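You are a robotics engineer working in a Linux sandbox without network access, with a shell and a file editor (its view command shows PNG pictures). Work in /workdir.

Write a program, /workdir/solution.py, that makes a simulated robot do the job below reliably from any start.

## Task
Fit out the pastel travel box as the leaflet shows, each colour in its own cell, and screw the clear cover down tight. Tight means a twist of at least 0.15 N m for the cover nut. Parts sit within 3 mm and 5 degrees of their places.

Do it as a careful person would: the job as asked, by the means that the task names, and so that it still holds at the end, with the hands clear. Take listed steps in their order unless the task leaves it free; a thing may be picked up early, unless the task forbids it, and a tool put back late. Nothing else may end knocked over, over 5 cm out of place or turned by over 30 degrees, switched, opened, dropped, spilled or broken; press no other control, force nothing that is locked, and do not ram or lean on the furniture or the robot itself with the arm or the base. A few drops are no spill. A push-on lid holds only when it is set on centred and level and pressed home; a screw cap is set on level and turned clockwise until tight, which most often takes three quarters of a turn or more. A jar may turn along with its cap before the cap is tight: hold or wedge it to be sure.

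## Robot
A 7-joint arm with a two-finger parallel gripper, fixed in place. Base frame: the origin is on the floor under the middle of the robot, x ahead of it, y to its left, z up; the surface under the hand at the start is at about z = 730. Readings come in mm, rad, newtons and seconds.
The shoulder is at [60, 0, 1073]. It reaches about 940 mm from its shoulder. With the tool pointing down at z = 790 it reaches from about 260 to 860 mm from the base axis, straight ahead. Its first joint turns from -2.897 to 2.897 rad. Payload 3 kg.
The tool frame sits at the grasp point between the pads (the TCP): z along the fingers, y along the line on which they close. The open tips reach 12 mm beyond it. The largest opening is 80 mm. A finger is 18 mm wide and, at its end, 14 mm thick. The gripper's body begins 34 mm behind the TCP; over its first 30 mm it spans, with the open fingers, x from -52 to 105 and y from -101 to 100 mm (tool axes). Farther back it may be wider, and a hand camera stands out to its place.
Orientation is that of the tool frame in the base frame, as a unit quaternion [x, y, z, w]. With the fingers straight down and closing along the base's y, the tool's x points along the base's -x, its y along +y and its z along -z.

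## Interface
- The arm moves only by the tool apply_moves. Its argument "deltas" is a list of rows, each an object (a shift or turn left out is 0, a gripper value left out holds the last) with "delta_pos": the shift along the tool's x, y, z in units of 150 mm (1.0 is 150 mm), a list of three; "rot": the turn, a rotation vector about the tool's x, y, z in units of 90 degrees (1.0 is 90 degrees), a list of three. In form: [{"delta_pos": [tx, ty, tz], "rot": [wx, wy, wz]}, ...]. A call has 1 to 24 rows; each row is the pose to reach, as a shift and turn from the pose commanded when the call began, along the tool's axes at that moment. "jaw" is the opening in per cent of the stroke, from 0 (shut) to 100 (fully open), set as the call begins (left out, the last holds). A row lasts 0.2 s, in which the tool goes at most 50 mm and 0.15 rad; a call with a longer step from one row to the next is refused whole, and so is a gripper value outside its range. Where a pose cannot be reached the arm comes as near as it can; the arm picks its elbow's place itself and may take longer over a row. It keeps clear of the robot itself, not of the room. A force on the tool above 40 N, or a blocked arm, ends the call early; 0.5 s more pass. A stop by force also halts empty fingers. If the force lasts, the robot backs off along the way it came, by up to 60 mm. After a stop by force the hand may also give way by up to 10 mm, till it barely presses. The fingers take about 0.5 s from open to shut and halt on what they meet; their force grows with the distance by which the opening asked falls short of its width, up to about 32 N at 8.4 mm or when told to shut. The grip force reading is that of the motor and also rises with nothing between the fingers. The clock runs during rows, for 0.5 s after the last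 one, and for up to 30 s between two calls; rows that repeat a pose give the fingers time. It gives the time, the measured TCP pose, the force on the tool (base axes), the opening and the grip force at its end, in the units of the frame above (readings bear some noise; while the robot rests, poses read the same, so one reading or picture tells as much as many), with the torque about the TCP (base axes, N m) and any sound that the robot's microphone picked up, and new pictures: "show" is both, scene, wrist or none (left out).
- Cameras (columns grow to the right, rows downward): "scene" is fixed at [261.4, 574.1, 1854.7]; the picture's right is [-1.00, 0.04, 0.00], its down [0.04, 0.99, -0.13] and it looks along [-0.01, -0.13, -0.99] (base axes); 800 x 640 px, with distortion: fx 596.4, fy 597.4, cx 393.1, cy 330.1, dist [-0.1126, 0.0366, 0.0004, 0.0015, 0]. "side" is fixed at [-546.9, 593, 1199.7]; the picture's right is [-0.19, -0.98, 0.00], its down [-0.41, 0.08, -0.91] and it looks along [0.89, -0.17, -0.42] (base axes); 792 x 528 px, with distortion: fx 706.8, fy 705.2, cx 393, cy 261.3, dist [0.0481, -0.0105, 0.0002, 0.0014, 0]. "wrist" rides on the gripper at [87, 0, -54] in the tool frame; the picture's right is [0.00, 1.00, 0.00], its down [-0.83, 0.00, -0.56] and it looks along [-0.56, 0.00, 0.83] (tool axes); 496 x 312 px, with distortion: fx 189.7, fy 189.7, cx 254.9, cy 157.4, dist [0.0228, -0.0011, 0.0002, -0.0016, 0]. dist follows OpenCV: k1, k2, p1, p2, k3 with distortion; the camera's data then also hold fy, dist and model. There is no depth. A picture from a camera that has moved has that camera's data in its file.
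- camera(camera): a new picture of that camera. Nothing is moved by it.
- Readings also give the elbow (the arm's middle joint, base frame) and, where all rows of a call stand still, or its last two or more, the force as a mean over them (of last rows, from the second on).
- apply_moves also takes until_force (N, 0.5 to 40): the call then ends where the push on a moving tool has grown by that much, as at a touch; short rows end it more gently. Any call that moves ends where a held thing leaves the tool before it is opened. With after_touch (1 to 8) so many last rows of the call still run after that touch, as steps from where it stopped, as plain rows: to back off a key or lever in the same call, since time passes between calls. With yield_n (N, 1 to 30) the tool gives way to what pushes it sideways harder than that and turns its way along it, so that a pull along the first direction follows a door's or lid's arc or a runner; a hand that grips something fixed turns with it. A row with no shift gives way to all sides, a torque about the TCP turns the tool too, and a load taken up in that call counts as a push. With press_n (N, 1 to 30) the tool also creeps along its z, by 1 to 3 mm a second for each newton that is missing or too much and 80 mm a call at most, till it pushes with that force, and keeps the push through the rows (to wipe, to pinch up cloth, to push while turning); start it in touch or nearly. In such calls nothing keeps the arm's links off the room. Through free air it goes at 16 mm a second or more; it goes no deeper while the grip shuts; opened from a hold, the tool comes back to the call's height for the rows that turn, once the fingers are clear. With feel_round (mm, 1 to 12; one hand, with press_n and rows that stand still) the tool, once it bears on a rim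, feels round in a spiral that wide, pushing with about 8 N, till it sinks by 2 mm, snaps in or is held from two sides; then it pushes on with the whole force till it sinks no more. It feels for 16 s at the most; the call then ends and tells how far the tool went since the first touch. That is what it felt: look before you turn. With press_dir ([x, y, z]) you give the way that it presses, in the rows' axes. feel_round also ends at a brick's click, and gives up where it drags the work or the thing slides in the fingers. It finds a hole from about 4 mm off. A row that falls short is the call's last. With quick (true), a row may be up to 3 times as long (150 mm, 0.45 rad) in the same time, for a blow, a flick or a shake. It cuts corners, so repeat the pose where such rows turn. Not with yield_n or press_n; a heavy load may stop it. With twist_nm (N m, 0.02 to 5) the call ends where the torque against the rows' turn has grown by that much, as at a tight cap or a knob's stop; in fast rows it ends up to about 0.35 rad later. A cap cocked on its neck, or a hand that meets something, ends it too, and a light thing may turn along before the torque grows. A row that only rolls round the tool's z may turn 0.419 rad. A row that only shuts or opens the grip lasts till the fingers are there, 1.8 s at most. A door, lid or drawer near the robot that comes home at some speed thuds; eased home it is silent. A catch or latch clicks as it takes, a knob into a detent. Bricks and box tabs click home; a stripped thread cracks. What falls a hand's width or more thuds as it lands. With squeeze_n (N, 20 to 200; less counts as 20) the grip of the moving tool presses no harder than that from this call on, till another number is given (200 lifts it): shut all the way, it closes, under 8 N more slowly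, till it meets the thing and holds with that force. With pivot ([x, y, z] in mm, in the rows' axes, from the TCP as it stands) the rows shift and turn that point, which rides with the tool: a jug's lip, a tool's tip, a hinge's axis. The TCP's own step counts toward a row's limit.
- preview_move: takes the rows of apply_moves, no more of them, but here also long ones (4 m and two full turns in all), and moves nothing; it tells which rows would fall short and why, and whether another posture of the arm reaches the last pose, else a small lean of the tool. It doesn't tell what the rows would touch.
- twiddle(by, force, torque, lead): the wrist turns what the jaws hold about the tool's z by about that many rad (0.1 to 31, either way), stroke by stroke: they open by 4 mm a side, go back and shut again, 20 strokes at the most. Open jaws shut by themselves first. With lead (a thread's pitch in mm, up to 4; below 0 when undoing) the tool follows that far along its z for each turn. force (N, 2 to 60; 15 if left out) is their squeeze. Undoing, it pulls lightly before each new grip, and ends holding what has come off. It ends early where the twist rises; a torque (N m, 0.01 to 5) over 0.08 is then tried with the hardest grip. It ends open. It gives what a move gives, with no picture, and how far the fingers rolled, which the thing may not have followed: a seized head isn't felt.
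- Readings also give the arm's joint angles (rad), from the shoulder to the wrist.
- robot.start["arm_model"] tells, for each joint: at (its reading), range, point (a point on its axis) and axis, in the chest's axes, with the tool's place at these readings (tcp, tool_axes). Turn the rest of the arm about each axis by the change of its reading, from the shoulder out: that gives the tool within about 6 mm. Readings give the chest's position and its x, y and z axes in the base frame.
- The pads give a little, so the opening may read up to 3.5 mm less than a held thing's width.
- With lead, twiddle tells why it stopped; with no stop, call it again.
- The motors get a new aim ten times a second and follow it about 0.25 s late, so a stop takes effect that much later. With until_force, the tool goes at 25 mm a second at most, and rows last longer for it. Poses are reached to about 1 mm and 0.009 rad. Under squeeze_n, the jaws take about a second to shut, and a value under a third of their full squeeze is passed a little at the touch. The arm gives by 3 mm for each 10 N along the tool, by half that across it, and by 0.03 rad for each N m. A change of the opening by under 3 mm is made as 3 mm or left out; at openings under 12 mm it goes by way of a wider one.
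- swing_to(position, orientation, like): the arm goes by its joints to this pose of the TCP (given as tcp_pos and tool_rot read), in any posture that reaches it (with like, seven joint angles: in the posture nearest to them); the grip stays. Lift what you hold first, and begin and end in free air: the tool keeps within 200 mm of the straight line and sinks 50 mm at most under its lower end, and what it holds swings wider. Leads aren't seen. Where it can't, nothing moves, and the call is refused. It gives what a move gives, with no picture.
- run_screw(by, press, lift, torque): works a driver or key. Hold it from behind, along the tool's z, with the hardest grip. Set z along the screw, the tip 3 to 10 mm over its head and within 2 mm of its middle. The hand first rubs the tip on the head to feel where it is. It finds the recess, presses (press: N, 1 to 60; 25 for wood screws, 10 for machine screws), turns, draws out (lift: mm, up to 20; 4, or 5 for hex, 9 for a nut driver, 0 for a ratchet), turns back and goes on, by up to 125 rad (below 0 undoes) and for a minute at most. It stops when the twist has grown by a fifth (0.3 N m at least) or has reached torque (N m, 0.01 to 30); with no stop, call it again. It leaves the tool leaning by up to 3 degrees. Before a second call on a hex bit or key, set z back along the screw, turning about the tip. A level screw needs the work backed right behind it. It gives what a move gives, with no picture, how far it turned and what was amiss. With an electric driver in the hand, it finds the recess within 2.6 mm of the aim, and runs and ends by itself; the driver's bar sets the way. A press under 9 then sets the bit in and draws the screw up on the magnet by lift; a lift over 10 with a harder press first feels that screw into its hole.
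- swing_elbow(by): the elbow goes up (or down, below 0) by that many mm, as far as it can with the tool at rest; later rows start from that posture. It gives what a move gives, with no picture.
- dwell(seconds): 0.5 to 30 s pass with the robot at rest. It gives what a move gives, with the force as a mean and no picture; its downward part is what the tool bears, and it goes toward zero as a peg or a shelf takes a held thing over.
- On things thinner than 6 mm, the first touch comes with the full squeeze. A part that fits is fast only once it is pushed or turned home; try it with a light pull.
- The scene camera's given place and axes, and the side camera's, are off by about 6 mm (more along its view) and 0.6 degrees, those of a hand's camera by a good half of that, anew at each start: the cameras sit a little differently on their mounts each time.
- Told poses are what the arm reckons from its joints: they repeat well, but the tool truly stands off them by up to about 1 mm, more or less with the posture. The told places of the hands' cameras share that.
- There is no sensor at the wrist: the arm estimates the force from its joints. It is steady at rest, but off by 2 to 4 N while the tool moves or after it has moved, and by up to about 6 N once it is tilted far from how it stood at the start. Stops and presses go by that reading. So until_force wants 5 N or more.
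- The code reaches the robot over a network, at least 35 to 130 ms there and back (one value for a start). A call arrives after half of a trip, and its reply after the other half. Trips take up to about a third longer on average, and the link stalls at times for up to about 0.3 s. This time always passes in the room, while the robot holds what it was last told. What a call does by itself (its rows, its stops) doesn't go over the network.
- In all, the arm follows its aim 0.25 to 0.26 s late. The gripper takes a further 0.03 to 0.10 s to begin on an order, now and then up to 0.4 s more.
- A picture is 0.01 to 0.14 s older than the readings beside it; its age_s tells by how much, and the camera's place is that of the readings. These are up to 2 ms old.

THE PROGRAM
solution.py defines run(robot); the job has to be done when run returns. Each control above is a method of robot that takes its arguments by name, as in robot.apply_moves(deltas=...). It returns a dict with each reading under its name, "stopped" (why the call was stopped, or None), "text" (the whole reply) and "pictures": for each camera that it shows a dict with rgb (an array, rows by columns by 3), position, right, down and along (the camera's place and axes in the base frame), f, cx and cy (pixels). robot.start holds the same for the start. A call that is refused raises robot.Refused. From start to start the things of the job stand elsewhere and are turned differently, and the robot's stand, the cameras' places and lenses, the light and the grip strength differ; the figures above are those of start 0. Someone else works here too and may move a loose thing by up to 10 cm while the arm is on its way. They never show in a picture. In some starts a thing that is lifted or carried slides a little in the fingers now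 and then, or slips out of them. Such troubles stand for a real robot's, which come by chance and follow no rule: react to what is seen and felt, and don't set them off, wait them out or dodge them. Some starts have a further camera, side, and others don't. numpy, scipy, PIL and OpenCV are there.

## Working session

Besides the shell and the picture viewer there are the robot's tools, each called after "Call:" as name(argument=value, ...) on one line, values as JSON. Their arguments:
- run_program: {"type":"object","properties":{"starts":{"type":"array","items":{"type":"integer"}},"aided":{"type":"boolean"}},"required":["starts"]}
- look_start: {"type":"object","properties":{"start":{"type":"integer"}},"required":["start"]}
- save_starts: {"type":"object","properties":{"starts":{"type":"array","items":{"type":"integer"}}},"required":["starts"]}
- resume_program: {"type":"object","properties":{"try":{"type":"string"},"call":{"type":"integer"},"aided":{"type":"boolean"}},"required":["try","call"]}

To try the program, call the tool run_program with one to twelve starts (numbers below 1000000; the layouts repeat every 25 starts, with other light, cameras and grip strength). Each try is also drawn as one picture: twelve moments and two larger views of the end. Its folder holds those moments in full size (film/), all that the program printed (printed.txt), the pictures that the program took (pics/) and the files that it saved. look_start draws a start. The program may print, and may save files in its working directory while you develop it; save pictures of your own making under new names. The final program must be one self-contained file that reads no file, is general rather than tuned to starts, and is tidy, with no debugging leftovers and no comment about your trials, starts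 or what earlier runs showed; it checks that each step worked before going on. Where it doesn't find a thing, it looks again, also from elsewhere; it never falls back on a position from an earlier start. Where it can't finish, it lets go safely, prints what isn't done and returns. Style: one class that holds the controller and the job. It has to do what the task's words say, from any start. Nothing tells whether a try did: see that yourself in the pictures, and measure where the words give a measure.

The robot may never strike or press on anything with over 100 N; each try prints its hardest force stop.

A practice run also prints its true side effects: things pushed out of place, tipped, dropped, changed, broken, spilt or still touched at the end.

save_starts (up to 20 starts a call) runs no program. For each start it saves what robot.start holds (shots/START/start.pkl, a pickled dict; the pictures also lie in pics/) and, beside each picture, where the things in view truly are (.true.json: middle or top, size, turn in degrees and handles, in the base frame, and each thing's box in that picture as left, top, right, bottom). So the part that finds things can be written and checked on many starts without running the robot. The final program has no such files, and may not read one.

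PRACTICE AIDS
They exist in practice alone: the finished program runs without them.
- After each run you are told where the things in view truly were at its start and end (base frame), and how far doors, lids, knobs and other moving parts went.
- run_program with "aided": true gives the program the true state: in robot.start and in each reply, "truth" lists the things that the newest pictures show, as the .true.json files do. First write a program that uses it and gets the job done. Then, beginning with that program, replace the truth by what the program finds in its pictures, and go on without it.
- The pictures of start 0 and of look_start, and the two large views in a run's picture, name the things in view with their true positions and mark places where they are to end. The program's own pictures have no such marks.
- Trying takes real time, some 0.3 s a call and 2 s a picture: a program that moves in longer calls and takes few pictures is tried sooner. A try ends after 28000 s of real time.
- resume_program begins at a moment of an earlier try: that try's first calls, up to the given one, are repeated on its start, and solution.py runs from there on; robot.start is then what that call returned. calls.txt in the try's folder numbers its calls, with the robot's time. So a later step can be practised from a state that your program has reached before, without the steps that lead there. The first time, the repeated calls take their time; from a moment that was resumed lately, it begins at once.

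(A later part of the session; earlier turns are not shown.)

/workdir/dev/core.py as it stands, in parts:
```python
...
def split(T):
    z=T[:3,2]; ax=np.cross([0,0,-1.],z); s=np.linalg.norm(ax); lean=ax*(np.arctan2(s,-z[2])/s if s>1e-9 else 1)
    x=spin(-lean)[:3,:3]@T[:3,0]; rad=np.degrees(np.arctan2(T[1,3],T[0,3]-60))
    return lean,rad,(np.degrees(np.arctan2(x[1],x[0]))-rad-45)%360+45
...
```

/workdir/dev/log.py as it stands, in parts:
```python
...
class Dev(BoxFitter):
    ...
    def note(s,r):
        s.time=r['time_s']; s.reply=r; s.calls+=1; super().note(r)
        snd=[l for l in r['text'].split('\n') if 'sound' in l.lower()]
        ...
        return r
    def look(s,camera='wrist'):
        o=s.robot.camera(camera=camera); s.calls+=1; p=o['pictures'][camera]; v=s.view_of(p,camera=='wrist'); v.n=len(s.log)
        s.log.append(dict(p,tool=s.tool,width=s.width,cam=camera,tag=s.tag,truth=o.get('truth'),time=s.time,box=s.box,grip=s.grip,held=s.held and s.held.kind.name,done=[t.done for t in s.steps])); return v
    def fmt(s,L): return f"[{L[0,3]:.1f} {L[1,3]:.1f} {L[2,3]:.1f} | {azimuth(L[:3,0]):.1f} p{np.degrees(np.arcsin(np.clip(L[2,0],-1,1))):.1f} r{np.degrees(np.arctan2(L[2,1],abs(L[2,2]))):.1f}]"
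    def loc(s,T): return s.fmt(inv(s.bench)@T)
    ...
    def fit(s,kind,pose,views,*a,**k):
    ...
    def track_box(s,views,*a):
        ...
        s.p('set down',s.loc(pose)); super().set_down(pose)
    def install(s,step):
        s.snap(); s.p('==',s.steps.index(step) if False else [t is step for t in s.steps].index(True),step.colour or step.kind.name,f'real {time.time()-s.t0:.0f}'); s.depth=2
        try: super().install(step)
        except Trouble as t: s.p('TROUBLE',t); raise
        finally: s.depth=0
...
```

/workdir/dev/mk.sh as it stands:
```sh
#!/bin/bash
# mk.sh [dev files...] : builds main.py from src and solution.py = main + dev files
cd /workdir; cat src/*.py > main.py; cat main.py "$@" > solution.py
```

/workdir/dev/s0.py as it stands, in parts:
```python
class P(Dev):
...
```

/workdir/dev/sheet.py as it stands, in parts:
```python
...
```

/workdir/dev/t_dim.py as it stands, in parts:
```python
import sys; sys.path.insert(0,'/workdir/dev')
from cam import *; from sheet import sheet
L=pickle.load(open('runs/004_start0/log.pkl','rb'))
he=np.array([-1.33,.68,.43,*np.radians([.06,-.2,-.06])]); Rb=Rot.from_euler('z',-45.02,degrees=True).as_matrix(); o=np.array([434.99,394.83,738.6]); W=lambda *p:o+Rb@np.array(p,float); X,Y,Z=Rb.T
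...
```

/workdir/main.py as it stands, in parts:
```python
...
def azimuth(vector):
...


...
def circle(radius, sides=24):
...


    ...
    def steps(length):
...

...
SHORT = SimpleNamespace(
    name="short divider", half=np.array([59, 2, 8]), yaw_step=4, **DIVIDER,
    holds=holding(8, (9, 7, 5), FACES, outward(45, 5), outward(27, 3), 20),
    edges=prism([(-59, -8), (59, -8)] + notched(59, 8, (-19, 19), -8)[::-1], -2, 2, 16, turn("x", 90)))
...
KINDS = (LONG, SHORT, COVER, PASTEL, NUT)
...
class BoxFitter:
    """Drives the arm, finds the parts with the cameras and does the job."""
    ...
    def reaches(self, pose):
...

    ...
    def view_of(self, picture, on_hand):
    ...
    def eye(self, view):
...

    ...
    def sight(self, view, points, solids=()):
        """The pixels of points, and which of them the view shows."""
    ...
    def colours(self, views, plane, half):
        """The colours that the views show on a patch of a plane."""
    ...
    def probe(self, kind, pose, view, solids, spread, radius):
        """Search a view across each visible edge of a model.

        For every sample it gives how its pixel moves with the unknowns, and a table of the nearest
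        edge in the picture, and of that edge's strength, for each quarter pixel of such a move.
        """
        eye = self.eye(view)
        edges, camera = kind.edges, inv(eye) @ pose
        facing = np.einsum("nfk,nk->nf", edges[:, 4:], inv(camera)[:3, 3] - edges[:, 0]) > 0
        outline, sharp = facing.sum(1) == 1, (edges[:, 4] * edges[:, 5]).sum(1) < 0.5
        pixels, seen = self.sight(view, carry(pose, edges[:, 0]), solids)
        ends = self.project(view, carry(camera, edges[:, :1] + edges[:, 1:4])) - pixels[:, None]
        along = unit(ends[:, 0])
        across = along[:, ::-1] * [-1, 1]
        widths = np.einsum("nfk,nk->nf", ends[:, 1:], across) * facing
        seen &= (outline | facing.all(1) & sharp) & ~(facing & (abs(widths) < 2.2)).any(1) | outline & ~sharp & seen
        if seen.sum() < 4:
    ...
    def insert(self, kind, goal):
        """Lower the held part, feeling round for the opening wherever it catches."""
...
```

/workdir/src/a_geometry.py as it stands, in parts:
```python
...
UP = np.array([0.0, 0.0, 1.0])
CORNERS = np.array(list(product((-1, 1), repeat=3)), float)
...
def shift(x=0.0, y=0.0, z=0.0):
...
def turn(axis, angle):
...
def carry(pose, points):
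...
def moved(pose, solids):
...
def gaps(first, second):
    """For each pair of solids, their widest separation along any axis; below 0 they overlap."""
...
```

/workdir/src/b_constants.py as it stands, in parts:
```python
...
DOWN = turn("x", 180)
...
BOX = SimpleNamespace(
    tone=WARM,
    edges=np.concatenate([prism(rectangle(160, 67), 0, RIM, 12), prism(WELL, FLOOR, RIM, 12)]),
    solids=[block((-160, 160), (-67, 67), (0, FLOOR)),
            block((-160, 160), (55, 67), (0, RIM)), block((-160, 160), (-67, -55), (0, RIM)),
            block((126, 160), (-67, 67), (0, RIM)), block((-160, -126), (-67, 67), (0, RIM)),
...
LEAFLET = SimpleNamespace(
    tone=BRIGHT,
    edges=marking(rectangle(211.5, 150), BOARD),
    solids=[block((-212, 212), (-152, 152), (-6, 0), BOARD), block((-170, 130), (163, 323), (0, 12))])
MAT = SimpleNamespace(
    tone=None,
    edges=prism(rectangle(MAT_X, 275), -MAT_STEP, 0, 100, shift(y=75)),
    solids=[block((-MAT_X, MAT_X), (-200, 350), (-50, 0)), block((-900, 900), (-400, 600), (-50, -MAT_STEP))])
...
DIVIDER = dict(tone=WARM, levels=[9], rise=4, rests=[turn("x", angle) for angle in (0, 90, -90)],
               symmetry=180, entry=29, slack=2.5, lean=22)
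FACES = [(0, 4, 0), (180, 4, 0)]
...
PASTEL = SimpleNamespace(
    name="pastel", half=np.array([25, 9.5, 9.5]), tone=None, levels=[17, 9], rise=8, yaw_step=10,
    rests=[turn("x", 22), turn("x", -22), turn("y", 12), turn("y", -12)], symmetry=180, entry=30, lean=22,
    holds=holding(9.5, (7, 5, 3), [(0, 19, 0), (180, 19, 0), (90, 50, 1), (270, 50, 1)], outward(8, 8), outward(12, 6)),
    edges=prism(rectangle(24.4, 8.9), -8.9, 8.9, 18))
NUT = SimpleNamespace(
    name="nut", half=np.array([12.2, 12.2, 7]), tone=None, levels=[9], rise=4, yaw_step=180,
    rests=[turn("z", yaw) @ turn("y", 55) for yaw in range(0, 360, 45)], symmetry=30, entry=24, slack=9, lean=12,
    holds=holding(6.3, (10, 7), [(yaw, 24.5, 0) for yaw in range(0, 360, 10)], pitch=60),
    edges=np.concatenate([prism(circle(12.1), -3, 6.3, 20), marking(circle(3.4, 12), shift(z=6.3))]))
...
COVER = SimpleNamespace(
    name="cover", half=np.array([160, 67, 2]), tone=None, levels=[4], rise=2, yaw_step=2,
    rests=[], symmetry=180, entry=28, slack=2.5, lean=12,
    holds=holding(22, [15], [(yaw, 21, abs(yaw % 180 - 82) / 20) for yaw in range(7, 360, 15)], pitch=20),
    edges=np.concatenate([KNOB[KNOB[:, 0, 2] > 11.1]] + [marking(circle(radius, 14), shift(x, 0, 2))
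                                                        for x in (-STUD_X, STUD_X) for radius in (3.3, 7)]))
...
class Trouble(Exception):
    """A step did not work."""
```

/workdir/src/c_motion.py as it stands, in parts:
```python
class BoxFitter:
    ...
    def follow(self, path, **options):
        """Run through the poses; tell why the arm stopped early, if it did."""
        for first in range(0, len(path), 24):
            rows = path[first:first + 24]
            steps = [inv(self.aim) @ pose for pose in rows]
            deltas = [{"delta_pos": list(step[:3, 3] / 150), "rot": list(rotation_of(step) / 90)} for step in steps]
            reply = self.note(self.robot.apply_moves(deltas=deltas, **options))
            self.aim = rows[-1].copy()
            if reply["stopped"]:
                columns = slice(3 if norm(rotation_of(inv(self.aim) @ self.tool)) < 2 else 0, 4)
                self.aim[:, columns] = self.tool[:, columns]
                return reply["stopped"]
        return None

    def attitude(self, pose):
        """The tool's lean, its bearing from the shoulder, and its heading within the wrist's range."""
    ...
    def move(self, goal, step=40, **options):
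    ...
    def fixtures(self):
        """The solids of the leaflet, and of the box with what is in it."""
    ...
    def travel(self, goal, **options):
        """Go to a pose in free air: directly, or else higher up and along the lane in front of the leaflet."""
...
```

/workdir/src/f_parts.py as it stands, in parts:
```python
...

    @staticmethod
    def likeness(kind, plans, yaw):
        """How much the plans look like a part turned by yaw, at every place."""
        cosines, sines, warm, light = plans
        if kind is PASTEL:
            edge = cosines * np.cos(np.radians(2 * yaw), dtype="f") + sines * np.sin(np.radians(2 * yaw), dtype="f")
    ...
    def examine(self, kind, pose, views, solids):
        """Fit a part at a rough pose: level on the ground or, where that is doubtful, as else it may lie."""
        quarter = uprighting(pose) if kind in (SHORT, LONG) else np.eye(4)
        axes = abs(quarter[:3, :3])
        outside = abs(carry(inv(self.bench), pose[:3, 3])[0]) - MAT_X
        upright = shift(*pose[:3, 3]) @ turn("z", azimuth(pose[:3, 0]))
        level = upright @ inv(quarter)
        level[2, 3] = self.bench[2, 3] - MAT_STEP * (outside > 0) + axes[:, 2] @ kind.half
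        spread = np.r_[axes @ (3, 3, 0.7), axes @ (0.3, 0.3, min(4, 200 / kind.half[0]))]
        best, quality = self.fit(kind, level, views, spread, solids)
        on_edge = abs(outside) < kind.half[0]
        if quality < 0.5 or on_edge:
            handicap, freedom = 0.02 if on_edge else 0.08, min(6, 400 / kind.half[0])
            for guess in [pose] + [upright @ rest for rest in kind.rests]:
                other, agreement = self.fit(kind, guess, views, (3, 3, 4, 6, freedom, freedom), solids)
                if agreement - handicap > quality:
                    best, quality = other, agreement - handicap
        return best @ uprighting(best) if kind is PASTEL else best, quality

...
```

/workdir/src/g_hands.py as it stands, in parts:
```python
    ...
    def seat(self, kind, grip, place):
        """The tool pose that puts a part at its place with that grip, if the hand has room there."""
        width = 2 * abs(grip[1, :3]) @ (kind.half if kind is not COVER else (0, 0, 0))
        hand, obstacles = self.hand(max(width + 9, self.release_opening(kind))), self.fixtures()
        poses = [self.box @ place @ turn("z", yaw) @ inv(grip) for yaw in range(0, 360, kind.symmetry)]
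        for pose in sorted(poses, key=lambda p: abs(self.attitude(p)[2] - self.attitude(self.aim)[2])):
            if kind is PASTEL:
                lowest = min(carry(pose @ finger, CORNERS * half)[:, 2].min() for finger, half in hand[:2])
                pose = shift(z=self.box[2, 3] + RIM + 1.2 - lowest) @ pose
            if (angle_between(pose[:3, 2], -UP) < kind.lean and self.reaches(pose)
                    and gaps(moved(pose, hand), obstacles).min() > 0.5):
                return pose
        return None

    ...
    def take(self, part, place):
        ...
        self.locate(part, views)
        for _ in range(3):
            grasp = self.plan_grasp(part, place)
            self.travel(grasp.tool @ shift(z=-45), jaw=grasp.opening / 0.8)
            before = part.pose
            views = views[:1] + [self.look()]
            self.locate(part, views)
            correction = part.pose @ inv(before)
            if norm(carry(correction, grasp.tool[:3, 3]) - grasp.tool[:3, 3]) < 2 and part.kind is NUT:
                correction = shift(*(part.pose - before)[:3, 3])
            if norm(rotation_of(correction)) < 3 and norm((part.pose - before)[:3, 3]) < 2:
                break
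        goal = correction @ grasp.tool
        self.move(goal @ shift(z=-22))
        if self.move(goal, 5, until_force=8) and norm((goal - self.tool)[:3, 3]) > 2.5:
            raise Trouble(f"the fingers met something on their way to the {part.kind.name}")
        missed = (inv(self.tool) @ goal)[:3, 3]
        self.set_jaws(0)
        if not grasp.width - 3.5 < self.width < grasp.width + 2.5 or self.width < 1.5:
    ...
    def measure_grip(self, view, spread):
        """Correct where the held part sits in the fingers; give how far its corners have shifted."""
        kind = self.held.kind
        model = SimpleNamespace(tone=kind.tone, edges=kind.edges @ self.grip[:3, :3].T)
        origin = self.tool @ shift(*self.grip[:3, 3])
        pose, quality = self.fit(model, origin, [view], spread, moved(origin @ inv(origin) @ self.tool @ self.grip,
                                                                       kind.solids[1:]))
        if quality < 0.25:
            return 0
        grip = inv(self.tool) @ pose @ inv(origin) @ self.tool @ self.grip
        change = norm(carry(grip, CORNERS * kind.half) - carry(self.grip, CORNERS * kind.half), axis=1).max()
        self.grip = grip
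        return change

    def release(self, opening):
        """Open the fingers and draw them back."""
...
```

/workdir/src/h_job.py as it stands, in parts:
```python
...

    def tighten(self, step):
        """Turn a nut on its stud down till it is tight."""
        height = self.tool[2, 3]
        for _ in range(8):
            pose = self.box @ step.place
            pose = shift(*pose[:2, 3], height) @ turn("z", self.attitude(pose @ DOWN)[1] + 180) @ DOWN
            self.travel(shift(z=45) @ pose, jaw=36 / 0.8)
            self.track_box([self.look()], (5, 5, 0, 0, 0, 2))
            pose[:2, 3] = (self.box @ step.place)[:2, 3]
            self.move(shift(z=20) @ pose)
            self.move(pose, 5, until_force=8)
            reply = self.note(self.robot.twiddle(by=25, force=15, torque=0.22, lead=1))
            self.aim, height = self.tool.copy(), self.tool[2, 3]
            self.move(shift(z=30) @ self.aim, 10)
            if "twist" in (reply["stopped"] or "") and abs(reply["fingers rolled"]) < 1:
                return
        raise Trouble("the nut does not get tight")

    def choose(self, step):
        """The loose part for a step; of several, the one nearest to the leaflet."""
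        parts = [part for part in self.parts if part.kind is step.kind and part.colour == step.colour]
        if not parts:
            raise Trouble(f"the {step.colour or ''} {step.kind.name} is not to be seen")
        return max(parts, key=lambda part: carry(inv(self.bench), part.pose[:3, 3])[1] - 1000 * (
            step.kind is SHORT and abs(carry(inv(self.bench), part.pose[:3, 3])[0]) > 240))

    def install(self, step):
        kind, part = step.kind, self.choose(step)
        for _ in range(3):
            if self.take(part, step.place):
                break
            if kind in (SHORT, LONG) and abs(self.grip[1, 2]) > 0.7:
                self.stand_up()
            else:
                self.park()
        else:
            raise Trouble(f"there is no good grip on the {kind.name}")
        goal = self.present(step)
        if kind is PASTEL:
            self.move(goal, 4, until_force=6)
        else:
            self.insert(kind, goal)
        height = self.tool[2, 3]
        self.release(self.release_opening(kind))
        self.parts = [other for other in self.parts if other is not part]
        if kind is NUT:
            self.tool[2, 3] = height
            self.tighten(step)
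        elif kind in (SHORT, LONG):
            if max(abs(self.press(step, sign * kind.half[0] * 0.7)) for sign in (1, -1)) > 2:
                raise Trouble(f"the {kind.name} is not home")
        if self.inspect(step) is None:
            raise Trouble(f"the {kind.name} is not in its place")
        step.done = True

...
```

```bash
cd /workdir && python - <<'E'
import re
def sub(path,old,new):
    s=open(path).read(); assert old in s,(path,old); open(path,'w').write(s.replace(old,new))
g='src/g_hands.py'; s=open(g).read()
a=s.index('        kind = self.held.kind\n        model ='); b=s.index('        if quality < 0.25:')
s=s[:a]+'''        kind = self.held.kind
        edges = kind.edges @ self.grip[:3, :3].T
        edges[:, 0] += self.grip[:3, 3]
        pose, quality = self.fit(SimpleNamespace(tone=kind.tone, edges=edges), self.tool, [view], spread)
'''+s[b:]
s=s.replace("grip = inv(self.tool) @ pose @ inv(origin) @ self.tool @ self.grip","grip = inv(self.tool) @ pose @ self.grip")
s=s.replace('''        width = 2 * abs(grip[1, :3]) @ (kind.half if kind is not COVER else (0, 0, 0))
        hand, obstacles = self.hand(max(width + 9, self.release_opening(kind))), self.fixtures()
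''','''        hand, obstacles = self.hand(kind.opening), self.fixtures()
''')
s=s.replace('''    @staticmethod
    def release_opening(kind):
        return 36 if kind in (COVER, NUT) else 28 if kind is PASTEL else 14

''','')
s=s.replace('''            if norm(carry(correction, grasp.tool[:3, 3]) - grasp.tool[:3, 3]) < 2 and part.kind is NUT:
                correction = shift(*(part.pose - before)[:3, 3])
''','')
open(g,'w').write(s)
c='src/b_constants.py'
sub(c,"symmetry=180, entry=29, slack=2.5, lean=22)","symmetry=180, entry=29, slack=2.5, lean=22, opening=14)")
sub(c,"symmetry=180, entry=30, lean=22,","symmetry=180, entry=30, lean=22, opening=28,")
sub(c,"entry=24, slack=9, lean=12,","entry=24, slack=9, lean=12, opening=36,")
sub(c,"entry=28, slack=2.5, lean=12,","entry=28, slack=2.5, lean=12, opening=36,")
sub('src/f_parts.py',"axes @ (0.3, 0.3, min(4, 200 / kind.half[0]))]","axes @ (0.3, 0.3, min(4, 200 / kind.half[0]) * (kind is not NUT))]")
h='src/h_job.py'; s=open(h).read()
a=s.index('    def tighten('); b=s.index('    def install(')
s=s[:a]+'''    def tighten(self, step):
        """Turn a nut on its stud down till it is tight."""
        proud = 5
        for _ in range(8):
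            heading = turn("z", self.attitude(self.box @ step.place @ DOWN)[1] + 180) @ DOWN
            self.travel(shift(*carry(self.box @ step.place, UP * 55)) @ heading, jaw=NUT.opening / 0.8)
            views = [self.look()]
            self.track_box(views, (5, 5, 0, 0, 0, 2))
            nut, quality = self.fit(NUT, self.box @ step.place @ shift(z=proud), views, (0.3, 0.3, 3, 0, 0, 0))
            if quality < 0.3:
                raise Trouble("the nut is not on its stud")
            proud = (nut - self.box @ step.place)[2, 3]
            pose = shift(*carry(self.box @ step.place, UP * (max(proud, 0) + 8.5))) @ heading
            self.move(shift(z=20) @ pose)
            self.move(pose, 5, until_force=8)
            reply = self.note(self.robot.twiddle(by=25, force=15, torque=0.22, lead=1))
            self.aim = self.tool.copy()
            self.move(shift(z=30) @ self.aim, 10)
            if "twist" in (reply["stopped"] or "") and abs(reply["fingers rolled"]) < 1 and proud < 2:
                return
        raise Trouble("the nut does not get tight")

    def choose(self, step):
        """The loose part for a step; of several, the one nearest to the leaflet."""
        parts = [part for part in self.parts if part.kind is step.kind and part.colour == step.colour]
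        if not parts:
            raise Trouble(f"the {step.colour or ''} {step.kind.name} is not to be seen")
        return min(parts, key=lambda part: gaps([(part.pose, np.ones(3))], moved(self.bench, LEAFLET.solids)).min())

'''+s[b:]
s=s.replace('''        height = self.tool[2, 3]
        self.release(self.release_opening(kind))''','''        self.release(kind.opening)''').replace('''            self.tool[2, 3] = height
''','')
open(h,'w').write(s)
E
dev/mk.sh dev/log.py
```

```text
(no output)
```

Call:
run_program(starts=[0])

```text
start 0: the program ran to its end; ended at 224 s after 147 calls; force stops 0; side effects: none; picture: runs/015_start0/film.png
truly, at the start (base frame, mm): pastel travel box middle [429.0, 387.0, 764.0], turned -45.0 degrees; short divider middle [203.0, 771.0, 745.0], turned 126.0 degrees; short divider middle [448.0, 571.0, 747.0], turned -45.0 degrees; short divider middle [593.0, 404.0, 747.0], turned -45.0 degrees; long divider middle [327.0, 284.0, 747.0], turned -45.0 degrees; long divider middle [352.0, 310.0, 747.0], turned -45.0 degrees; jumbo pastel middle [215.0, 587.0, 748.0], turned -46.0 degrees; jumbo pastel middle [98.0, 517.0, 748.0], turned 58.0 degrees; jumbo pastel middle [150.0, 436.0, 748.0], turned 30.0 degrees; jumbo pastel middle [122.0, 667.0, 748.0], turned -89.0 degrees; jumbo pastel middle [51.0, 560.0, 748.0], turned 67.0 degrees; jumbo pastel middle [375.0, 713.0, 748.0], turned -93.0 degrees; jumbo pastel middle [175.0, 634.0, 748.0], turned 51.0 degrees; jumbo pastel middle [315.0, 571.0, 748.0], turned -49.0 degrees; jumbo pastel middle [186.0, 525.0, 748.0], turned -101.0 degrees; jumbo pastel middle [273.0, 696.0, 748.0], turned -106.0 degrees
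truly, at the end (base frame, mm): pastel travel box middle [428.0, 388.0, 764.0], turned -45.0 degrees; short divider middle [203.0, 771.0, 745.0], turned 126.0 degrees; short divider middle [448.0, 571.0, 747.0], turned -45.0 degrees; short divider middle [593.0, 404.0, 747.0], turned -45.0 degrees; long divider middle [327.0, 284.0, 747.0], turned -45.0 degrees; long divider middle [352.0, 310.0, 747.0], turned -45.0 degrees; jumbo pastel middle [215.0, 587.0, 748.0], turned -46.0 degrees; jumbo pastel middle [98.0, 517.0, 748.0], turned 58.0 degrees; jumbo pastel middle [150.0, 436.0, 748.0], turned 30.0 degrees; jumbo pastel middle [122.0, 667.0, 748.0], turned -89.0 degrees; jumbo pastel middle [51.0, 560.0, 748.0], turned 67.0 degrees; jumbo pastel middle [375.0, 713.0, 748.0], turned -93.0 degrees; jumbo pastel middle [175.0, 634.0, 748.0], turned 51.0 degrees; jumbo pastel middle [315.0, 571.0, 748.0], turned -49.0 degrees; jumbo pastel middle [186.0, 525.0, 748.0], turned -101.0 degrees; jumbo pastel middle [273.0, 696.0, 748.0], turned -106.0 degrees
the hand cannot get at the short divider
the hand cannot get at the short divider
the hand cannot get at the short divider
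done 0 real 229
```

```bash
cd /workdir && head -32 runs/015_start0/dbg.txt; cat > dev/off.py <<'E'
import sys,pickle,json,glob,time; sys.path.insert(0,'/workdir'); sys.path.insert(0,'/workdir/dev')
from main import *
from sheet import sheet
np.set_printoptions(precision=1,suppress=True,linewidth=200)
KN={k.name:k for k in KINDS}
def load(path):
    if not path.startswith('/'): path='/workdir/runs/'+path
    D=pickle.load(open(path+'/log.pkl','rb')); f=BoxFitter(SimpleNamespace(start=D['start'])); f.path=path
    f.box,f.bench,f.lens=D['box'],D['bench'],D['lens']; V=[]; f.aim=f.tool
    if 'leaflet' in D: f.bench=D['leaflet']@shift(19.3,-152.6)
    for i,l in enumerate(D['log']):
        f.tool=l['tool']; f.width=l['width']; v=f.view_of(l,l['cam']=='wrist'); v.tag=l['tag']; v.truth=l['truth']; v.n=i; v.rgb=l['rgb']; v.l=l; V.append(v)
    f.D=D
    if 'white' in D: f.white=D['white']
    else: w=np.median(f.colours(V[2:12],f.box@shift(z=9),(110,35)),0); f.white=w/w.mean()
    return f,V
def state(f,i):
    S=pickle.load(open(f.path+'/states.pkl','rb'))[i]; f.box,f.aim=S['box'],S['aim']
    for t,d in zip(f.steps,S['done']): t.done=d
    f.parts=[SimpleNamespace(kind=KN[n],colour=c,pose=p,quality=q) for n,c,p,q in S['parts']]
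def at(f,v):
    f.tool=f.aim=v.l['tool']; f.width=v.l['width']; f.box=v.l['box']; f.grip=v.l['grip']; f.held=v.l['held'] and SimpleNamespace(kind=KN[v.l['held']],colour=None)
    for t,d in zip(f.steps,v.l['done']): t.done=d
def truths(V):
    T=[]
    for v in V:
        for t in v.truth or []:
            if not any(u['name']==t['name'] and norm(np.subtract(u['centre'],t['centre']))<8 for u in T): T.append(t)
    return T
def fmt(L): return f"[{L[0,3]:.1f} {L[1,3]:.1f} {L[2,3]:.1f} | {azimuth(L[:3,0]):.1f} p{np.degrees(np.arcsin(np.clip(L[2,0],-1,1))):.1f} r{np.degrees(np.arctan2(L[2,1],abs(L[2,2]))):.1f}]"
def loc(s,T): return fmt(inv(s.bench)@T)
def draw(f,v,items,sc=2):
    im=cv2.resize(v.rgb,None,fx=sc,fy=sc,interpolation=cv2.INTER_CUBIC)
    for kind,pose in items:
        e=kind.edges; c=inv(pose)@f.eye(v); fa=(np.einsum("nfk,nk->nf", e[:, 4:], c[:3, 3] - e[:, 0]) > 0).any(1)
        px,ok=f.sight(v,carry(pose,e[:,0]))
        for p in px[ok&fa]: cv2.circle(im,tuple(np.round(((p+.5)*sc-.5)*16).astype(int)),10,(0,255,0),-1,cv2.LINE_AA,4)
    return im
RUNS={int(p.split('start')[1]):p for p in sorted(glob.glob('/workdir/runs/009_*')+glob.glob('/workdir/runs/010_*'))}
E
cat > /tmp/t.py <<'E'
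import sys; sys.path.insert(0,'/workdir/dev')
from off import *
f,V=load('015_start0'); state(f,0); part=f.choose(f.steps[0]); obs=f.obstacles(part); R=[]
for cost,yaw,width,offset,level,roll,pitch in SHORT.holds:
    if abs(roll)<18: continue
    tool=part.pose@turn('z',yaw)@shift(z=-8)@turn('x',roll)@shift(z=8)@shift(offset,0,level)@DOWN@turn('y',pitch)@shift(z=-12)
    G=gaps(moved(tool,f.hand(4+max(10,4+32*abs(np.sin(np.radians(roll)))))),obs)
    R.append((G.min(),yaw,offset,level,roll,pitch,f.reaches(tool),[(int(i),int(j),round(G[i,j],1)) for i,j in zip(*np.where(G<2.5))]))
for r in sorted(R,key=lambda r:-r[0])[:8]: print(r)
print(len(obs))
E
python /tmp/t.py
```

```text
  27   37.4  STOP [0.5 -0.1 21.1 | -90.2 p-0.0 r-0.3] F [0.5 0.1 0.7] w 0.0 stopped in row 5: the force on the tool changed by as much as was asked; the commanded pos  
  29   39.4  box [1.6 -0.2 0.0 | 0.1 p0.0 r0.0] lens [-1.5  0.8  0.4] [ 0.1 -0.2  0. ]
  33   46.1  settle [250.0 137.3 171.7 | -90.0 p10.0 r0.0] [-0.7  2.2 -0.3] [ 0.2 -0.1 -0.1] [ 0.6  0.8 -0.2  1.2  0.1  1.3 -0.4]
  66   78.1  survey 20 to pic 29
  66   78.1      long divider 0.6 [2.1 -119.2 8.0 | 0.4 p0.0 r-0.0]
  66   78.1      long divider 0.43 [2.2 -155.4 7.8 | 0.3 p0.0 r-0.1]
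  66   78.1      short divider 0.54 [-116.0 133.4 8.5 | 0.2 p0.1 r0.1]
  66   78.1      short divider 0.53 [105.2 118.7 8.5 | 0.2 p-0.0 r0.0]
  66   78.1      short divider 0.57 [-430.5 99.9 7.1 | 171.2 p-7.2 r-2.4]
  66   78.1      cover 0.63 [284.7 1.7 2.6 | 90.2 p0.2 r-0.0]
  66   78.1      black 0.67 [-276.6 34.4 9.7 | 169.5 p-0.0 r-0.0]
  66   78.1      brown 0.66 [-449.8 -114.0 0.5 | 78.6 p-0.0 r0.0]
  66   78.1      blue 0.65 [-353.5 -16.8 9.4 | 97.2 p0.0 r0.0]
  66   78.1      green 0.63 [-388.2 -157.4 8.9 | 111.9 p-0.0 r0.0]
  66   78.1      purple 0.63 [-209.8 38.5 9.4 | -4.6 p-0.0 r0.0]
  66   78.1      orange 0.61 [-324.1 -154.1 9.0 | 102.8 p-0.0 r0.0]
  66   78.1      yellow 0.59 [-291.5 -21.8 9.4 | 1.1 p-0.0 r0.1]
  66   78.1      pink 0.6 [-413.6 -31.3 9.6 | 136.7 p0.0 r0.0]
  66   78.1      red 0.54 [-229.9 -174.7 9.1 | 76.4 p-0.0 r0.0]
  66   78.1      teal 0.53 [-268.3 181.7 9.2 | 131.0 p0.0 r-0.1]
  66   78.1      white 0.49 [-268.3 -85.7 9.2 | 125.0 p-0.0 r-0.0]
  66   78.1      grey 0.51 [-327.9 96.1 9.1 | 119.3 p0.0 r-0.0]
  66   78.1      nut 0.64 [417.5 52.3 7.1 | 0.0 p0.0 r-0.0]
  66   78.1      nut 0.64 [411.0 -15.7 6.7 | 0.0 p0.0 r-0.0]
  66   78.1  == 0 short divider real 78
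  66   78.1    TROUBLE the hand cannot get at the short divider
  66   78.1  == recover
 106  150.0  survey 20 to pic 48
 106  150.0      long divider 0.61 [2.2 -119.3 7.8 | 0.3 p0.0 r-0.0]
 106  150.0      long divider 0.45 [2.0 -155.5 7.7 | 0.3 p-0.0 r-0.1]
 106  150.0      short divider 0.53 [-116.1 133.4 8.8 | 0.2 p0.1 r0.1]
 106  150.0      short divider 0.59 [-430.6 99.7 6.8 | 171.3 p-7.2 r-2.9]
(np.float64(-1.0298690866860332), 180, -40, 3, -21, 0, np.True_, [(1, 30, np.float64(2.3)), (1, 34, np.float64(2.1)), (4, 0, np.float64(-1.0)), (4, 3, np.float64(1.2)), (5, 0, np.float64(0.0))])
(np.float64(-1.0298690866860616), 0, 40, 3, 21, 0, np.True_, [(0, 30, np.float64(2.3)), (0, 34, np.float64(2.1)), (4, 0, np.float64(-1.0)), (4, 3, np.float64(1.2)), (5, 0, np.float64(0.0))])
(np.float64(-1.0446072284972834), 180, -45, 3, -21, 0, np.True_, [(1, 30, np.float64(2.3)), (4, 0, np.float64(-1.0)), (4, 3, np.float64(1.2)), (5, 0, np.float64(-0.0))])
(np.float64(-1.0446072284973118), 0, 45, 3, 21, 0, np.True_, [(0, 30, np.float64(2.3)), (4, 0, np.float64(-1.0)), (4, 3, np.float64(1.2)), (5, 0, np.float64(-0.0))])
(np.float64(-1.693222550103627), 0, 35, 3, 21, 0, np.True_, [(0, 30, np.float64(2.3)), (0, 34, np.float64(-1.7)), (4, 0, np.float64(-1.0)), (4, 3, np.float64(1.2)), (5, 0, np.float64(0.0))])
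(np.float64(-1.6932225501036289), 180, -35, 3, -21, 0, np.True_, [(1, 30, np.float64(2.3)), (1, 34, np.float64(-1.7)), (4, 0, np.float64(-1.0)), (4, 3, np.float64(1.2)), (5, 0, np.float64(0.0))])
(np.float64(-1.698744474408926), 0, 30, 3, 21, 0, np.True_, [(0, 30, np.float64(2.3)), (0, 34, np.float64(-1.7)), (4, 0, np.float64(-1.0)), (4, 3, np.float64(1.1)), (5, 0, np.float64(0.0))])
(np.float64(-1.6987444744089277), 180, -30, 3, -21, 0, np.True_, [(1, 30, np.float64(2.3)), (1, 34, np.float64(-1.7)), (4, 0, np.float64(-1.0)), (4, 3, np.float64(1.1)), (5, 0, np.float64(0.0))])
42
```

```bash
cd /workdir && cat > dev/x8.py <<'E'
def run(robot):
    s=P(robot)
    s.travel(s.at(280,-20,150,180),jaw=20/.8)
    for roll,pitch in ((39,0),(-39,0),(30,0),(-30,0),(37,20),(-37,20),(37,-20),(-37,-20),(0,50),(0,-35)):
        g=s.at(0,0,0,180,roll,pitch); low=min(carry(g@p,CORNERS*h)[:,2].min() for p,h in s.hand(20))-s.box[2,3]
        c=min((carry(g@p,CORNERS*h) for p,h in s.hand(20)),key=lambda c:c[:,2].min()); c=carry(inv(s.box),c[c[:,2].argsort()[:2]].mean(0))
        x,y=(300-c[0],-110-c[1]*0) if roll==0 else (300-c[0],0-c[1])
        if roll==0: x,y=300-c[0],60
        s.move(s.at(x,y,150,180,roll,pitch)); s.move(s.at(x,y,-low+4+12,180,roll,pitch)); r=s.move(s.at(x,y,-low+4-14,180,roll,pitch),3,until_force=5)
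        print(roll,pitch,'spare',round(-low+4-(s.tool[2,3]-s.box[2,3]),1),bool(r)); s.move(s.at(x,y,150,180,roll,pitch))
    print(r)
E
python - <<'E'
s=open('/workdir/dev/s0.py').read()
import re
s=re.sub(r's\.leaflet=np\.array\(.*?\]\]\); ','',s); open('/workdir/dev/s0.py','w').write(s)
E
dev/mk.sh dev/log.py dev/s0.py dev/x8.py
```

```text
(no output)
```

Call:
run_program(starts=[0])

```text
start 0: the program ran to its end; ended at 70 s after 41 calls; force stops 4, the hardest at 40 N; side effects: none; picture: runs/016_start0/film.png
truly, at the start (base frame, mm): pastel travel box middle [429.0, 387.0, 764.0], turned -45.0 degrees; short divider middle [203.0, 771.0, 745.0], turned 126.0 degrees; short divider middle [448.0, 571.0, 747.0], turned -45.0 degrees; short divider middle [593.0, 404.0, 747.0], turned -45.0 degrees; long divider middle [327.0, 284.0, 747.0], turned -45.0 degrees; long divider middle [352.0, 310.0, 747.0], turned -45.0 degrees; jumbo pastel middle [215.0, 587.0, 748.0], turned -46.0 degrees; jumbo pastel middle [98.0, 517.0, 748.0], turned 58.0 degrees; jumbo pastel middle [150.0, 436.0, 748.0], turned 30.0 degrees; jumbo pastel middle [122.0, 667.0, 748.0], turned -89.0 degrees; jumbo pastel middle [51.0, 560.0, 748.0], turned 67.0 degrees; jumbo pastel middle [375.0, 713.0, 748.0], turned -93.0 degrees; jumbo pastel middle [175.0, 634.0, 748.0], turned 51.0 degrees; jumbo pastel middle [315.0, 571.0, 748.0], turned -49.0 degrees; jumbo pastel middle [186.0, 525.0, 748.0], turned -101.0 degrees; jumbo pastel middle [273.0, 696.0, 748.0], turned -106.0 degrees
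truly, at the end (base frame, mm): pastel travel box middle [429.0, 387.0, 764.0], turned -45.0 degrees; short divider middle [203.0, 771.0, 745.0], turned 126.0 degrees; short divider middle [448.0, 571.0, 747.0], turned -45.0 degrees; short divider middle [593.0, 404.0, 747.0], turned -45.0 degrees; long divider middle [327.0, 284.0, 747.0], turned -45.0 degrees; long divider middle [352.0, 310.0, 747.0], turned -45.0 degrees; jumbo pastel middle [215.0, 587.0, 748.0], turned -46.0 degrees; jumbo pastel middle [98.0, 517.0, 748.0], turned 58.0 degrees; jumbo pastel middle [150.0, 436.0, 748.0], turned 30.0 degrees; jumbo pastel middle [122.0, 667.0, 748.0], turned -89.0 degrees; jumbo pastel middle [51.0, 560.0, 748.0], turned 67.0 degrees; jumbo pastel middle [376.0, 713.0, 748.0], turned -93.0 degrees; jumbo pastel middle [175.0, 634.0, 748.0], turned 51.0 degrees; jumbo pastel middle [315.0, 571.0, 748.0], turned -49.0 degrees; jumbo pastel middle [186.0, 525.0, 748.0], turned -101.0 degrees; jumbo pastel middle [273.0, 696.0, 748.0], turned -106.0 degrees
39 0 spare -21.9 True
-39 0 spare -20.9 True
30 0 spare -22.7 True
-30 0 spare -18.3 True
37 20 spare -8.3 True
-37 20 spare -13.5 True
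37 -20 spare -9.1 True
-37 -20 spare -18.5 True
0 50 spare -0.9 True
0 -35 spare 2.2 True
stopped in row 6: the force on the tool changed by as much as was asked; the commanded pose now lies on the row's line, as far along as the tool got
```

```bash
cd /workdir && python - <<'E'
s=open('src/c_motion.py').read()
a=s.index('            self.aim = rows[-1].copy()'); b=s.index('        return None\n\n    def attitude')
s=s[:a]+'''            if reply["stopped"]:
                line = [a + (b - a) * t for a, b in zip([self.aim] + rows, rows) for t in np.linspace(0, 1, 41)]
                self.aim = min(line, key=lambda pose: norm((pose - self.tool) * (20, 20, 20, 1)))
                self.aim[:3, :3] = Rotation.from_matrix(self.aim[:3, :3]).as_matrix()
                return reply["stopped"]
            self.aim = rows[-1]
'''+s[b:]
open('src/c_motion.py','w').write(s)
E
cat > dev/x8.py <<'E'
def run(robot):
    s=P(robot)
    s.travel(s.at(280,-20,150,180),jaw=20/.8)
    for roll,pitch in ((39,0),(-39,0),(30,0),(-30,0),(37,20),(-37,20),(37,-20),(-37,-20)):
        g=s.at(0,0,0,180,roll,pitch); low=min(carry(g@p,CORNERS*h)[:,2].min() for p,h in s.hand(20))-s.box[2,3]
        c=min((carry(g@p,CORNERS*h) for p,h in s.hand(20)),key=lambda c:c[:,2].min()); c=carry(inv(s.box),c[c[:,2].argsort()[:2]].mean(0))
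        x,y=385-c[0],-120-c[1]
        s.move(s.at(x,y,150,180,roll,pitch)); s.move(s.at(x,y,-low+15,180,roll,pitch)); r=s.move(s.at(x,y,-low-14,180,roll,pitch),3,until_force=5)
        print(roll,pitch,'spare',round(-low-(s.tool[2,3]-s.box[2,3]),1),bool(r)); s.move(s.at(x,y,150,180,roll,pitch))
E
dev/mk.sh dev/log.py dev/s0.py dev/x8.py
```

```text
(no output)
```

Call:
run_program(starts=[0])

```text
start 0: the program ran to its end; ended at 63 s after 33 calls; force stops 2, the hardest at 40 N; side effects: none; picture: runs/017_start0/film.png
truly, at the start (base frame, mm): pastel travel box middle [429.0, 387.0, 764.0], turned -45.0 degrees; short divider middle [203.0, 771.0, 745.0], turned 126.0 degrees; short divider middle [448.0, 571.0, 747.0], turned -45.0 degrees; short divider middle [593.0, 404.0, 747.0], turned -45.0 degrees; long divider middle [327.0, 284.0, 747.0], turned -45.0 degrees; long divider middle [352.0, 310.0, 747.0], turned -45.0 degrees; jumbo pastel middle [215.0, 587.0, 748.0], turned -46.0 degrees; jumbo pastel middle [98.0, 517.0, 748.0], turned 58.0 degrees; jumbo pastel middle [150.0, 436.0, 748.0], turned 30.0 degrees; jumbo pastel middle [122.0, 667.0, 748.0], turned -89.0 degrees; jumbo pastel middle [51.0, 560.0, 748.0], turned 67.0 degrees; jumbo pastel middle [375.0, 713.0, 748.0], turned -93.0 degrees; jumbo pastel middle [175.0, 634.0, 748.0], turned 51.0 degrees; jumbo pastel middle [315.0, 571.0, 748.0], turned -49.0 degrees; jumbo pastel middle [186.0, 525.0, 748.0], turned -101.0 degrees; jumbo pastel middle [273.0, 696.0, 748.0], turned -106.0 degrees
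truly, at the end (base frame, mm): pastel travel box middle [429.0, 387.0, 764.0], turned -45.0 degrees; short divider middle [203.0, 771.0, 745.0], turned 126.0 degrees; short divider middle [448.0, 571.0, 747.0], turned -45.0 degrees; short divider middle [593.0, 404.0, 747.0], turned -45.0 degrees; long divider middle [327.0, 284.0, 747.0], turned -45.0 degrees; long divider middle [352.0, 310.0, 747.0], turned -45.0 degrees; jumbo pastel middle [215.0, 587.0, 748.0], turned -46.0 degrees; jumbo pastel middle [98.0, 517.0, 748.0], turned 58.0 degrees; jumbo pastel middle [150.0, 436.0, 748.0], turned 30.0 degrees; jumbo pastel middle [122.0, 667.0, 748.0], turned -89.0 degrees; jumbo pastel middle [51.0, 560.0, 748.0], turned 67.0 degrees; jumbo pastel middle [375.0, 713.0, 748.0], turned -93.0 degrees; jumbo pastel middle [175.0, 634.0, 748.0], turned 51.0 degrees; jumbo pastel middle [315.0, 571.0, 748.0], turned -49.0 degrees; jumbo pastel middle [186.0, 525.0, 748.0], turned -101.0 degrees; jumbo pastel middle [273.0, 696.0, 748.0], turned -106.0 degrees
39 0 spare 0.6 True
-39 0 spare 0.4 True
30 0 spare -1.0 True
-30 0 spare -1.1 True
37 20 spare 1.8 True
-37 20 spare 3.7 True
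37 -20 spare 3.5 True
-37 -20 spare -0.7 True
```

```bash
cd /workdir && cut -c1-220 runs/017_start0/dbg.txt
```

```text
   4    9.0  STOP [385.4 -214.1 32.1 | 179.9 p0.0 r-38.8] F [ 0.7 -0.7 -1.9] w 20.1 stopped in row 8: the force on the tool changed by as much as was asked; the commanded pos  
   8   16.6  STOP [385.8 -25.1 32.3 | -180.0 p-0.0 r38.7] F [-0.8 -0.4  1. ] w 20.1 stopped in row 7: the force on the tool passed its limit at 40 N (the readings are from af  
  12   24.2  STOP [385.8 -134.3 23.4 | -179.7 p-0.1 r-30.0] F [-0.1 -0.1  0.1] w 20.1 stopped in row 7: the force on the tool changed by as much as was asked; the commanded pos  
  16   31.2  STOP [385.8 -105.8 23.5 | -179.9 p0.1 r29.9] F [-0.9 -0.4  2.9] w 20.1 stopped in row 7: the force on the tool changed by as much as was asked; the commanded pos  
  20   39.0  STOP [371.6 -222.9 34.8 | 167.7 p15.8 r-39.0] F [ 0.6 -1.1 -1.1] w 20.1 stopped in row 8: the force on the tool changed by as much as was asked; the commanded pos  
  24   46.6  STOP [371.5 -16.0 32.9 | -167.6 p15.7 r38.0] F [ 0.1 -0.1  0.9] w 20.1 stopped in row 9: the force on the tool changed by as much as was asked; the commanded pos  
  28   54.6  STOP [399.4 -223.4 33.1 | -167.4 p-15.6 r-38.6] F [-0.6 -1.7 -1.7] w 20.1 stopped in row 9: the force on the tool passed its limit at 40 N (the readings are from af  
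  32   61.9  STOP [399.3 -15.7 37.3 | 167.7 p-15.8 r38.9] F [ 0.5 -1.5  2.2] w 20.1 stopped in row 7: the force on the tool changed by as much as was asked; the commanded pos  
```

```bash
cd /workdir && cat > /tmp/t.py <<'E'
import sys; sys.path.insert(0,'/workdir/dev')
from off import *
f,V=load('015_start0'); state(f,0); part=f.choose(f.steps[0]); obs=f.obstacles(part); R=[]
for depth,offset,roll,pitch,yaw in product((5,4,3),(-58,-52,-45,-20,25,32,40,50,58),range(18,33,2),range(-40,41,10),(0,180)):
    sg=1 if yaw==0 else -1; roll*=sg; offset*=sg
    tool=part.pose@turn('z',yaw)@shift(z=-8)@turn('x',roll)@shift(z=8)@shift(offset,0,8-depth)@DOWN@turn('y',pitch)@shift(z=-12)
    G=gaps(moved(tool,f.hand(4+max(10,4+32*abs(np.sin(np.radians(roll)))))),obs)
    R.append((round(G[2:].min(),1),round(G[:2].min(),1),depth,yaw,offset*sg,roll*sg,pitch,[(int(i),int(j),float(round(G[i,j],1))) for i,j in zip(*np.where(G<2.5))]))
for d in (5,4,3):
  for r in sorted([r for r in R if r[2]==d and r[1]>.3],key=lambda r:-r[0])[:4]: print(*r)
E
python /tmp/t.py
```

```text
0.1 1.8 5 0 40 22 0 [(0, 30, 1.8), (0, 34, 2.1), (4, 0, 0.9), (4, 3, 0.1), (5, 0, 2.1)]
0.1 1.8 5 180 40 22 0 [(1, 30, 1.8), (1, 34, 2.1), (4, 0, 0.9), (4, 3, 0.1), (5, 0, 2.1)]
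0.1 1.8 5 0 50 22 0 [(0, 30, 1.8), (4, 0, 0.8), (4, 3, 0.1), (5, 0, 2.0)]
0.1 1.8 5 180 50 22 0 [(1, 30, 1.8), (4, 0, 0.8), (4, 3, 0.1), (5, 0, 2.0)]
1.1 2.1 4 0 40 22 0 [(0, 34, 2.1), (4, 0, 1.7), (4, 3, 1.1)]
1.1 2.1 4 180 40 22 0 [(1, 34, 2.1), (4, 0, 1.7), (4, 3, 1.1)]
1.1 2.7 4 0 50 22 0 [(4, 0, 1.6), (4, 3, 1.1)]
1.1 2.7 4 180 50 22 0 [(4, 0, 1.6), (4, 3, 1.1)]
2.1 2.2 3 0 40 22 0 [(0, 34, 2.2), (4, 0, 2.5), (4, 3, 2.1)]
2.1 2.2 3 180 40 22 0 [(1, 34, 2.2), (4, 0, 2.5), (4, 3, 2.1)]
2.1 3.6 3 0 50 22 0 [(4, 0, 2.4), (4, 3, 2.1)]
2.1 3.6 3 180 50 22 0 [(4, 0, 2.4), (4, 3, 2.1)]
```

```bash
cd /workdir && cat > /tmp/t.py <<'E'
import sys; sys.path.insert(0,'/workdir/dev')
from off import *
for k in range(13):
    f,V=load(RUNS[k]); V=[v for v in V if v.tag]; t=time.time()
    b,q=f.fit(MAT,f.bench,V,(2,2,0,0,0,.3),f.fixtures(),20)
    l,q2=f.fit(LEAFLET,f.bench,V,(2,2,0,0,0,.3),moved(f.box,BOX.solids),20)
    print(k,'leaf',fmt(inv(f.box)@f.bench),'mat',fmt(inv(f.box)@b),round(q,2),'leaf2',fmt(inv(f.box)@l),round(q2,2),round(time.time()-t,1))
E
python /tmp/t.py
```

```text
0 leaf [-1.5 0.2 0.0 | -0.1 p0.0 r0.0] mat [-0.1 0.4 0.0 | 0.1 p0.0 r0.0] 0.5 leaf2 [-1.6 -0.0 0.0 | 0.1 p0.0 r0.0] 0.58 0.2
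1 leaf [0.5 -0.3 0.0 | 0.0 p0.0 r0.0] mat [0.2 -0.3 0.0 | -0.1 p0.0 r0.0] 0.44 leaf2 [-2.2 -0.4 0.0 | -0.1 p0.0 r0.0] 0.53 0.1
2 leaf [-0.7 0.0 0.0 | -0.0 p0.0 r0.0] mat [0.3 0.3 0.0 | 0.1 p0.0 r0.0] 0.43 leaf2 [-1.7 -0.2 0.0 | 0.0 p0.0 r0.0] 0.62 0.1
3 leaf [0.7 -0.1 0.0 | 0.0 p0.0 r0.0] mat [0.2 -0.2 0.0 | 0.1 p0.0 r0.0] 0.45 leaf2 [-1.2 -0.4 0.0 | 0.1 p0.0 r0.0] 0.6 0.1
4 leaf [1.1 0.4 0.0 | 0.2 p0.0 r0.0] mat [-0.2 0.4 0.0 | -0.4 p0.0 r0.0] 0.4 leaf2 [-2.5 -0.7 0.0 | -0.4 p0.0 r0.0] 0.46 0.1
5 leaf [-0.2 -0.0 0.0 | -0.0 p0.0 r0.0] mat [-0.1 -0.0 0.0 | 0.1 p0.0 r0.0] 0.39 leaf2 [-1.2 -0.4 0.0 | 0.1 p0.0 r0.0] 0.61 0.1
6 leaf [-1.0 -0.2 0.0 | -0.1 p0.0 r0.0] mat [0.0 -0.2 0.0 | 0.1 p0.0 r0.0] 0.44 leaf2 [-2.0 -0.3 0.0 | 0.0 p0.0 r0.0] 0.64 0.1
7 leaf [0.7 -0.1 0.0 | 0.1 p0.0 r0.0] mat [0.4 -0.2 0.0 | -0.0 p0.0 r0.0] 0.38 leaf2 [-1.5 -0.3 0.0 | -0.0 p0.0 r0.0] 0.62 0.1
8 leaf [0.1 0.1 0.0 | -0.0 p0.0 r0.0] mat [0.1 0.5 0.0 | 0.2 p0.0 r0.0] 0.38 leaf2 [-0.8 0.1 0.0 | 0.2 p0.0 r0.0] 0.52 0.1
9 leaf [0.4 0.0 0.0 | 0.1 p0.0 r0.0] mat [0.1 0.0 0.0 | -0.1 p0.0 r0.0] 0.49 leaf2 [-2.1 -0.2 0.0 | -0.2 p0.0 r0.0] 0.55 0.1
10 leaf [1.4 -0.2 0.0 | 0.1 p0.0 r0.0] mat [0.3 -0.4 0.0 | -0.1 p0.0 r0.0] 0.47 leaf2 [-2.2 -0.2 0.0 | -0.1 p0.0 r0.0] 0.6 0.1
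11 leaf [-0.5 -0.1 0.0 | -0.0 p0.0 r0.0] mat [0.5 -0.0 0.0 | 0.2 p0.0 r0.0] 0.38 leaf2 [-1.3 -0.4 0.0 | 0.2 p0.0 r0.0] 0.58 0.1
12 leaf [-0.6 0.1 0.0 | -0.1 p0.0 r0.0] mat [-0.2 0.1 0.0 | -0.1 p0.0 r0.0] 0.48 leaf2 [-2.2 0.0 0.0 | -0.1 p0.0 r0.0] 0.62 0.1
```

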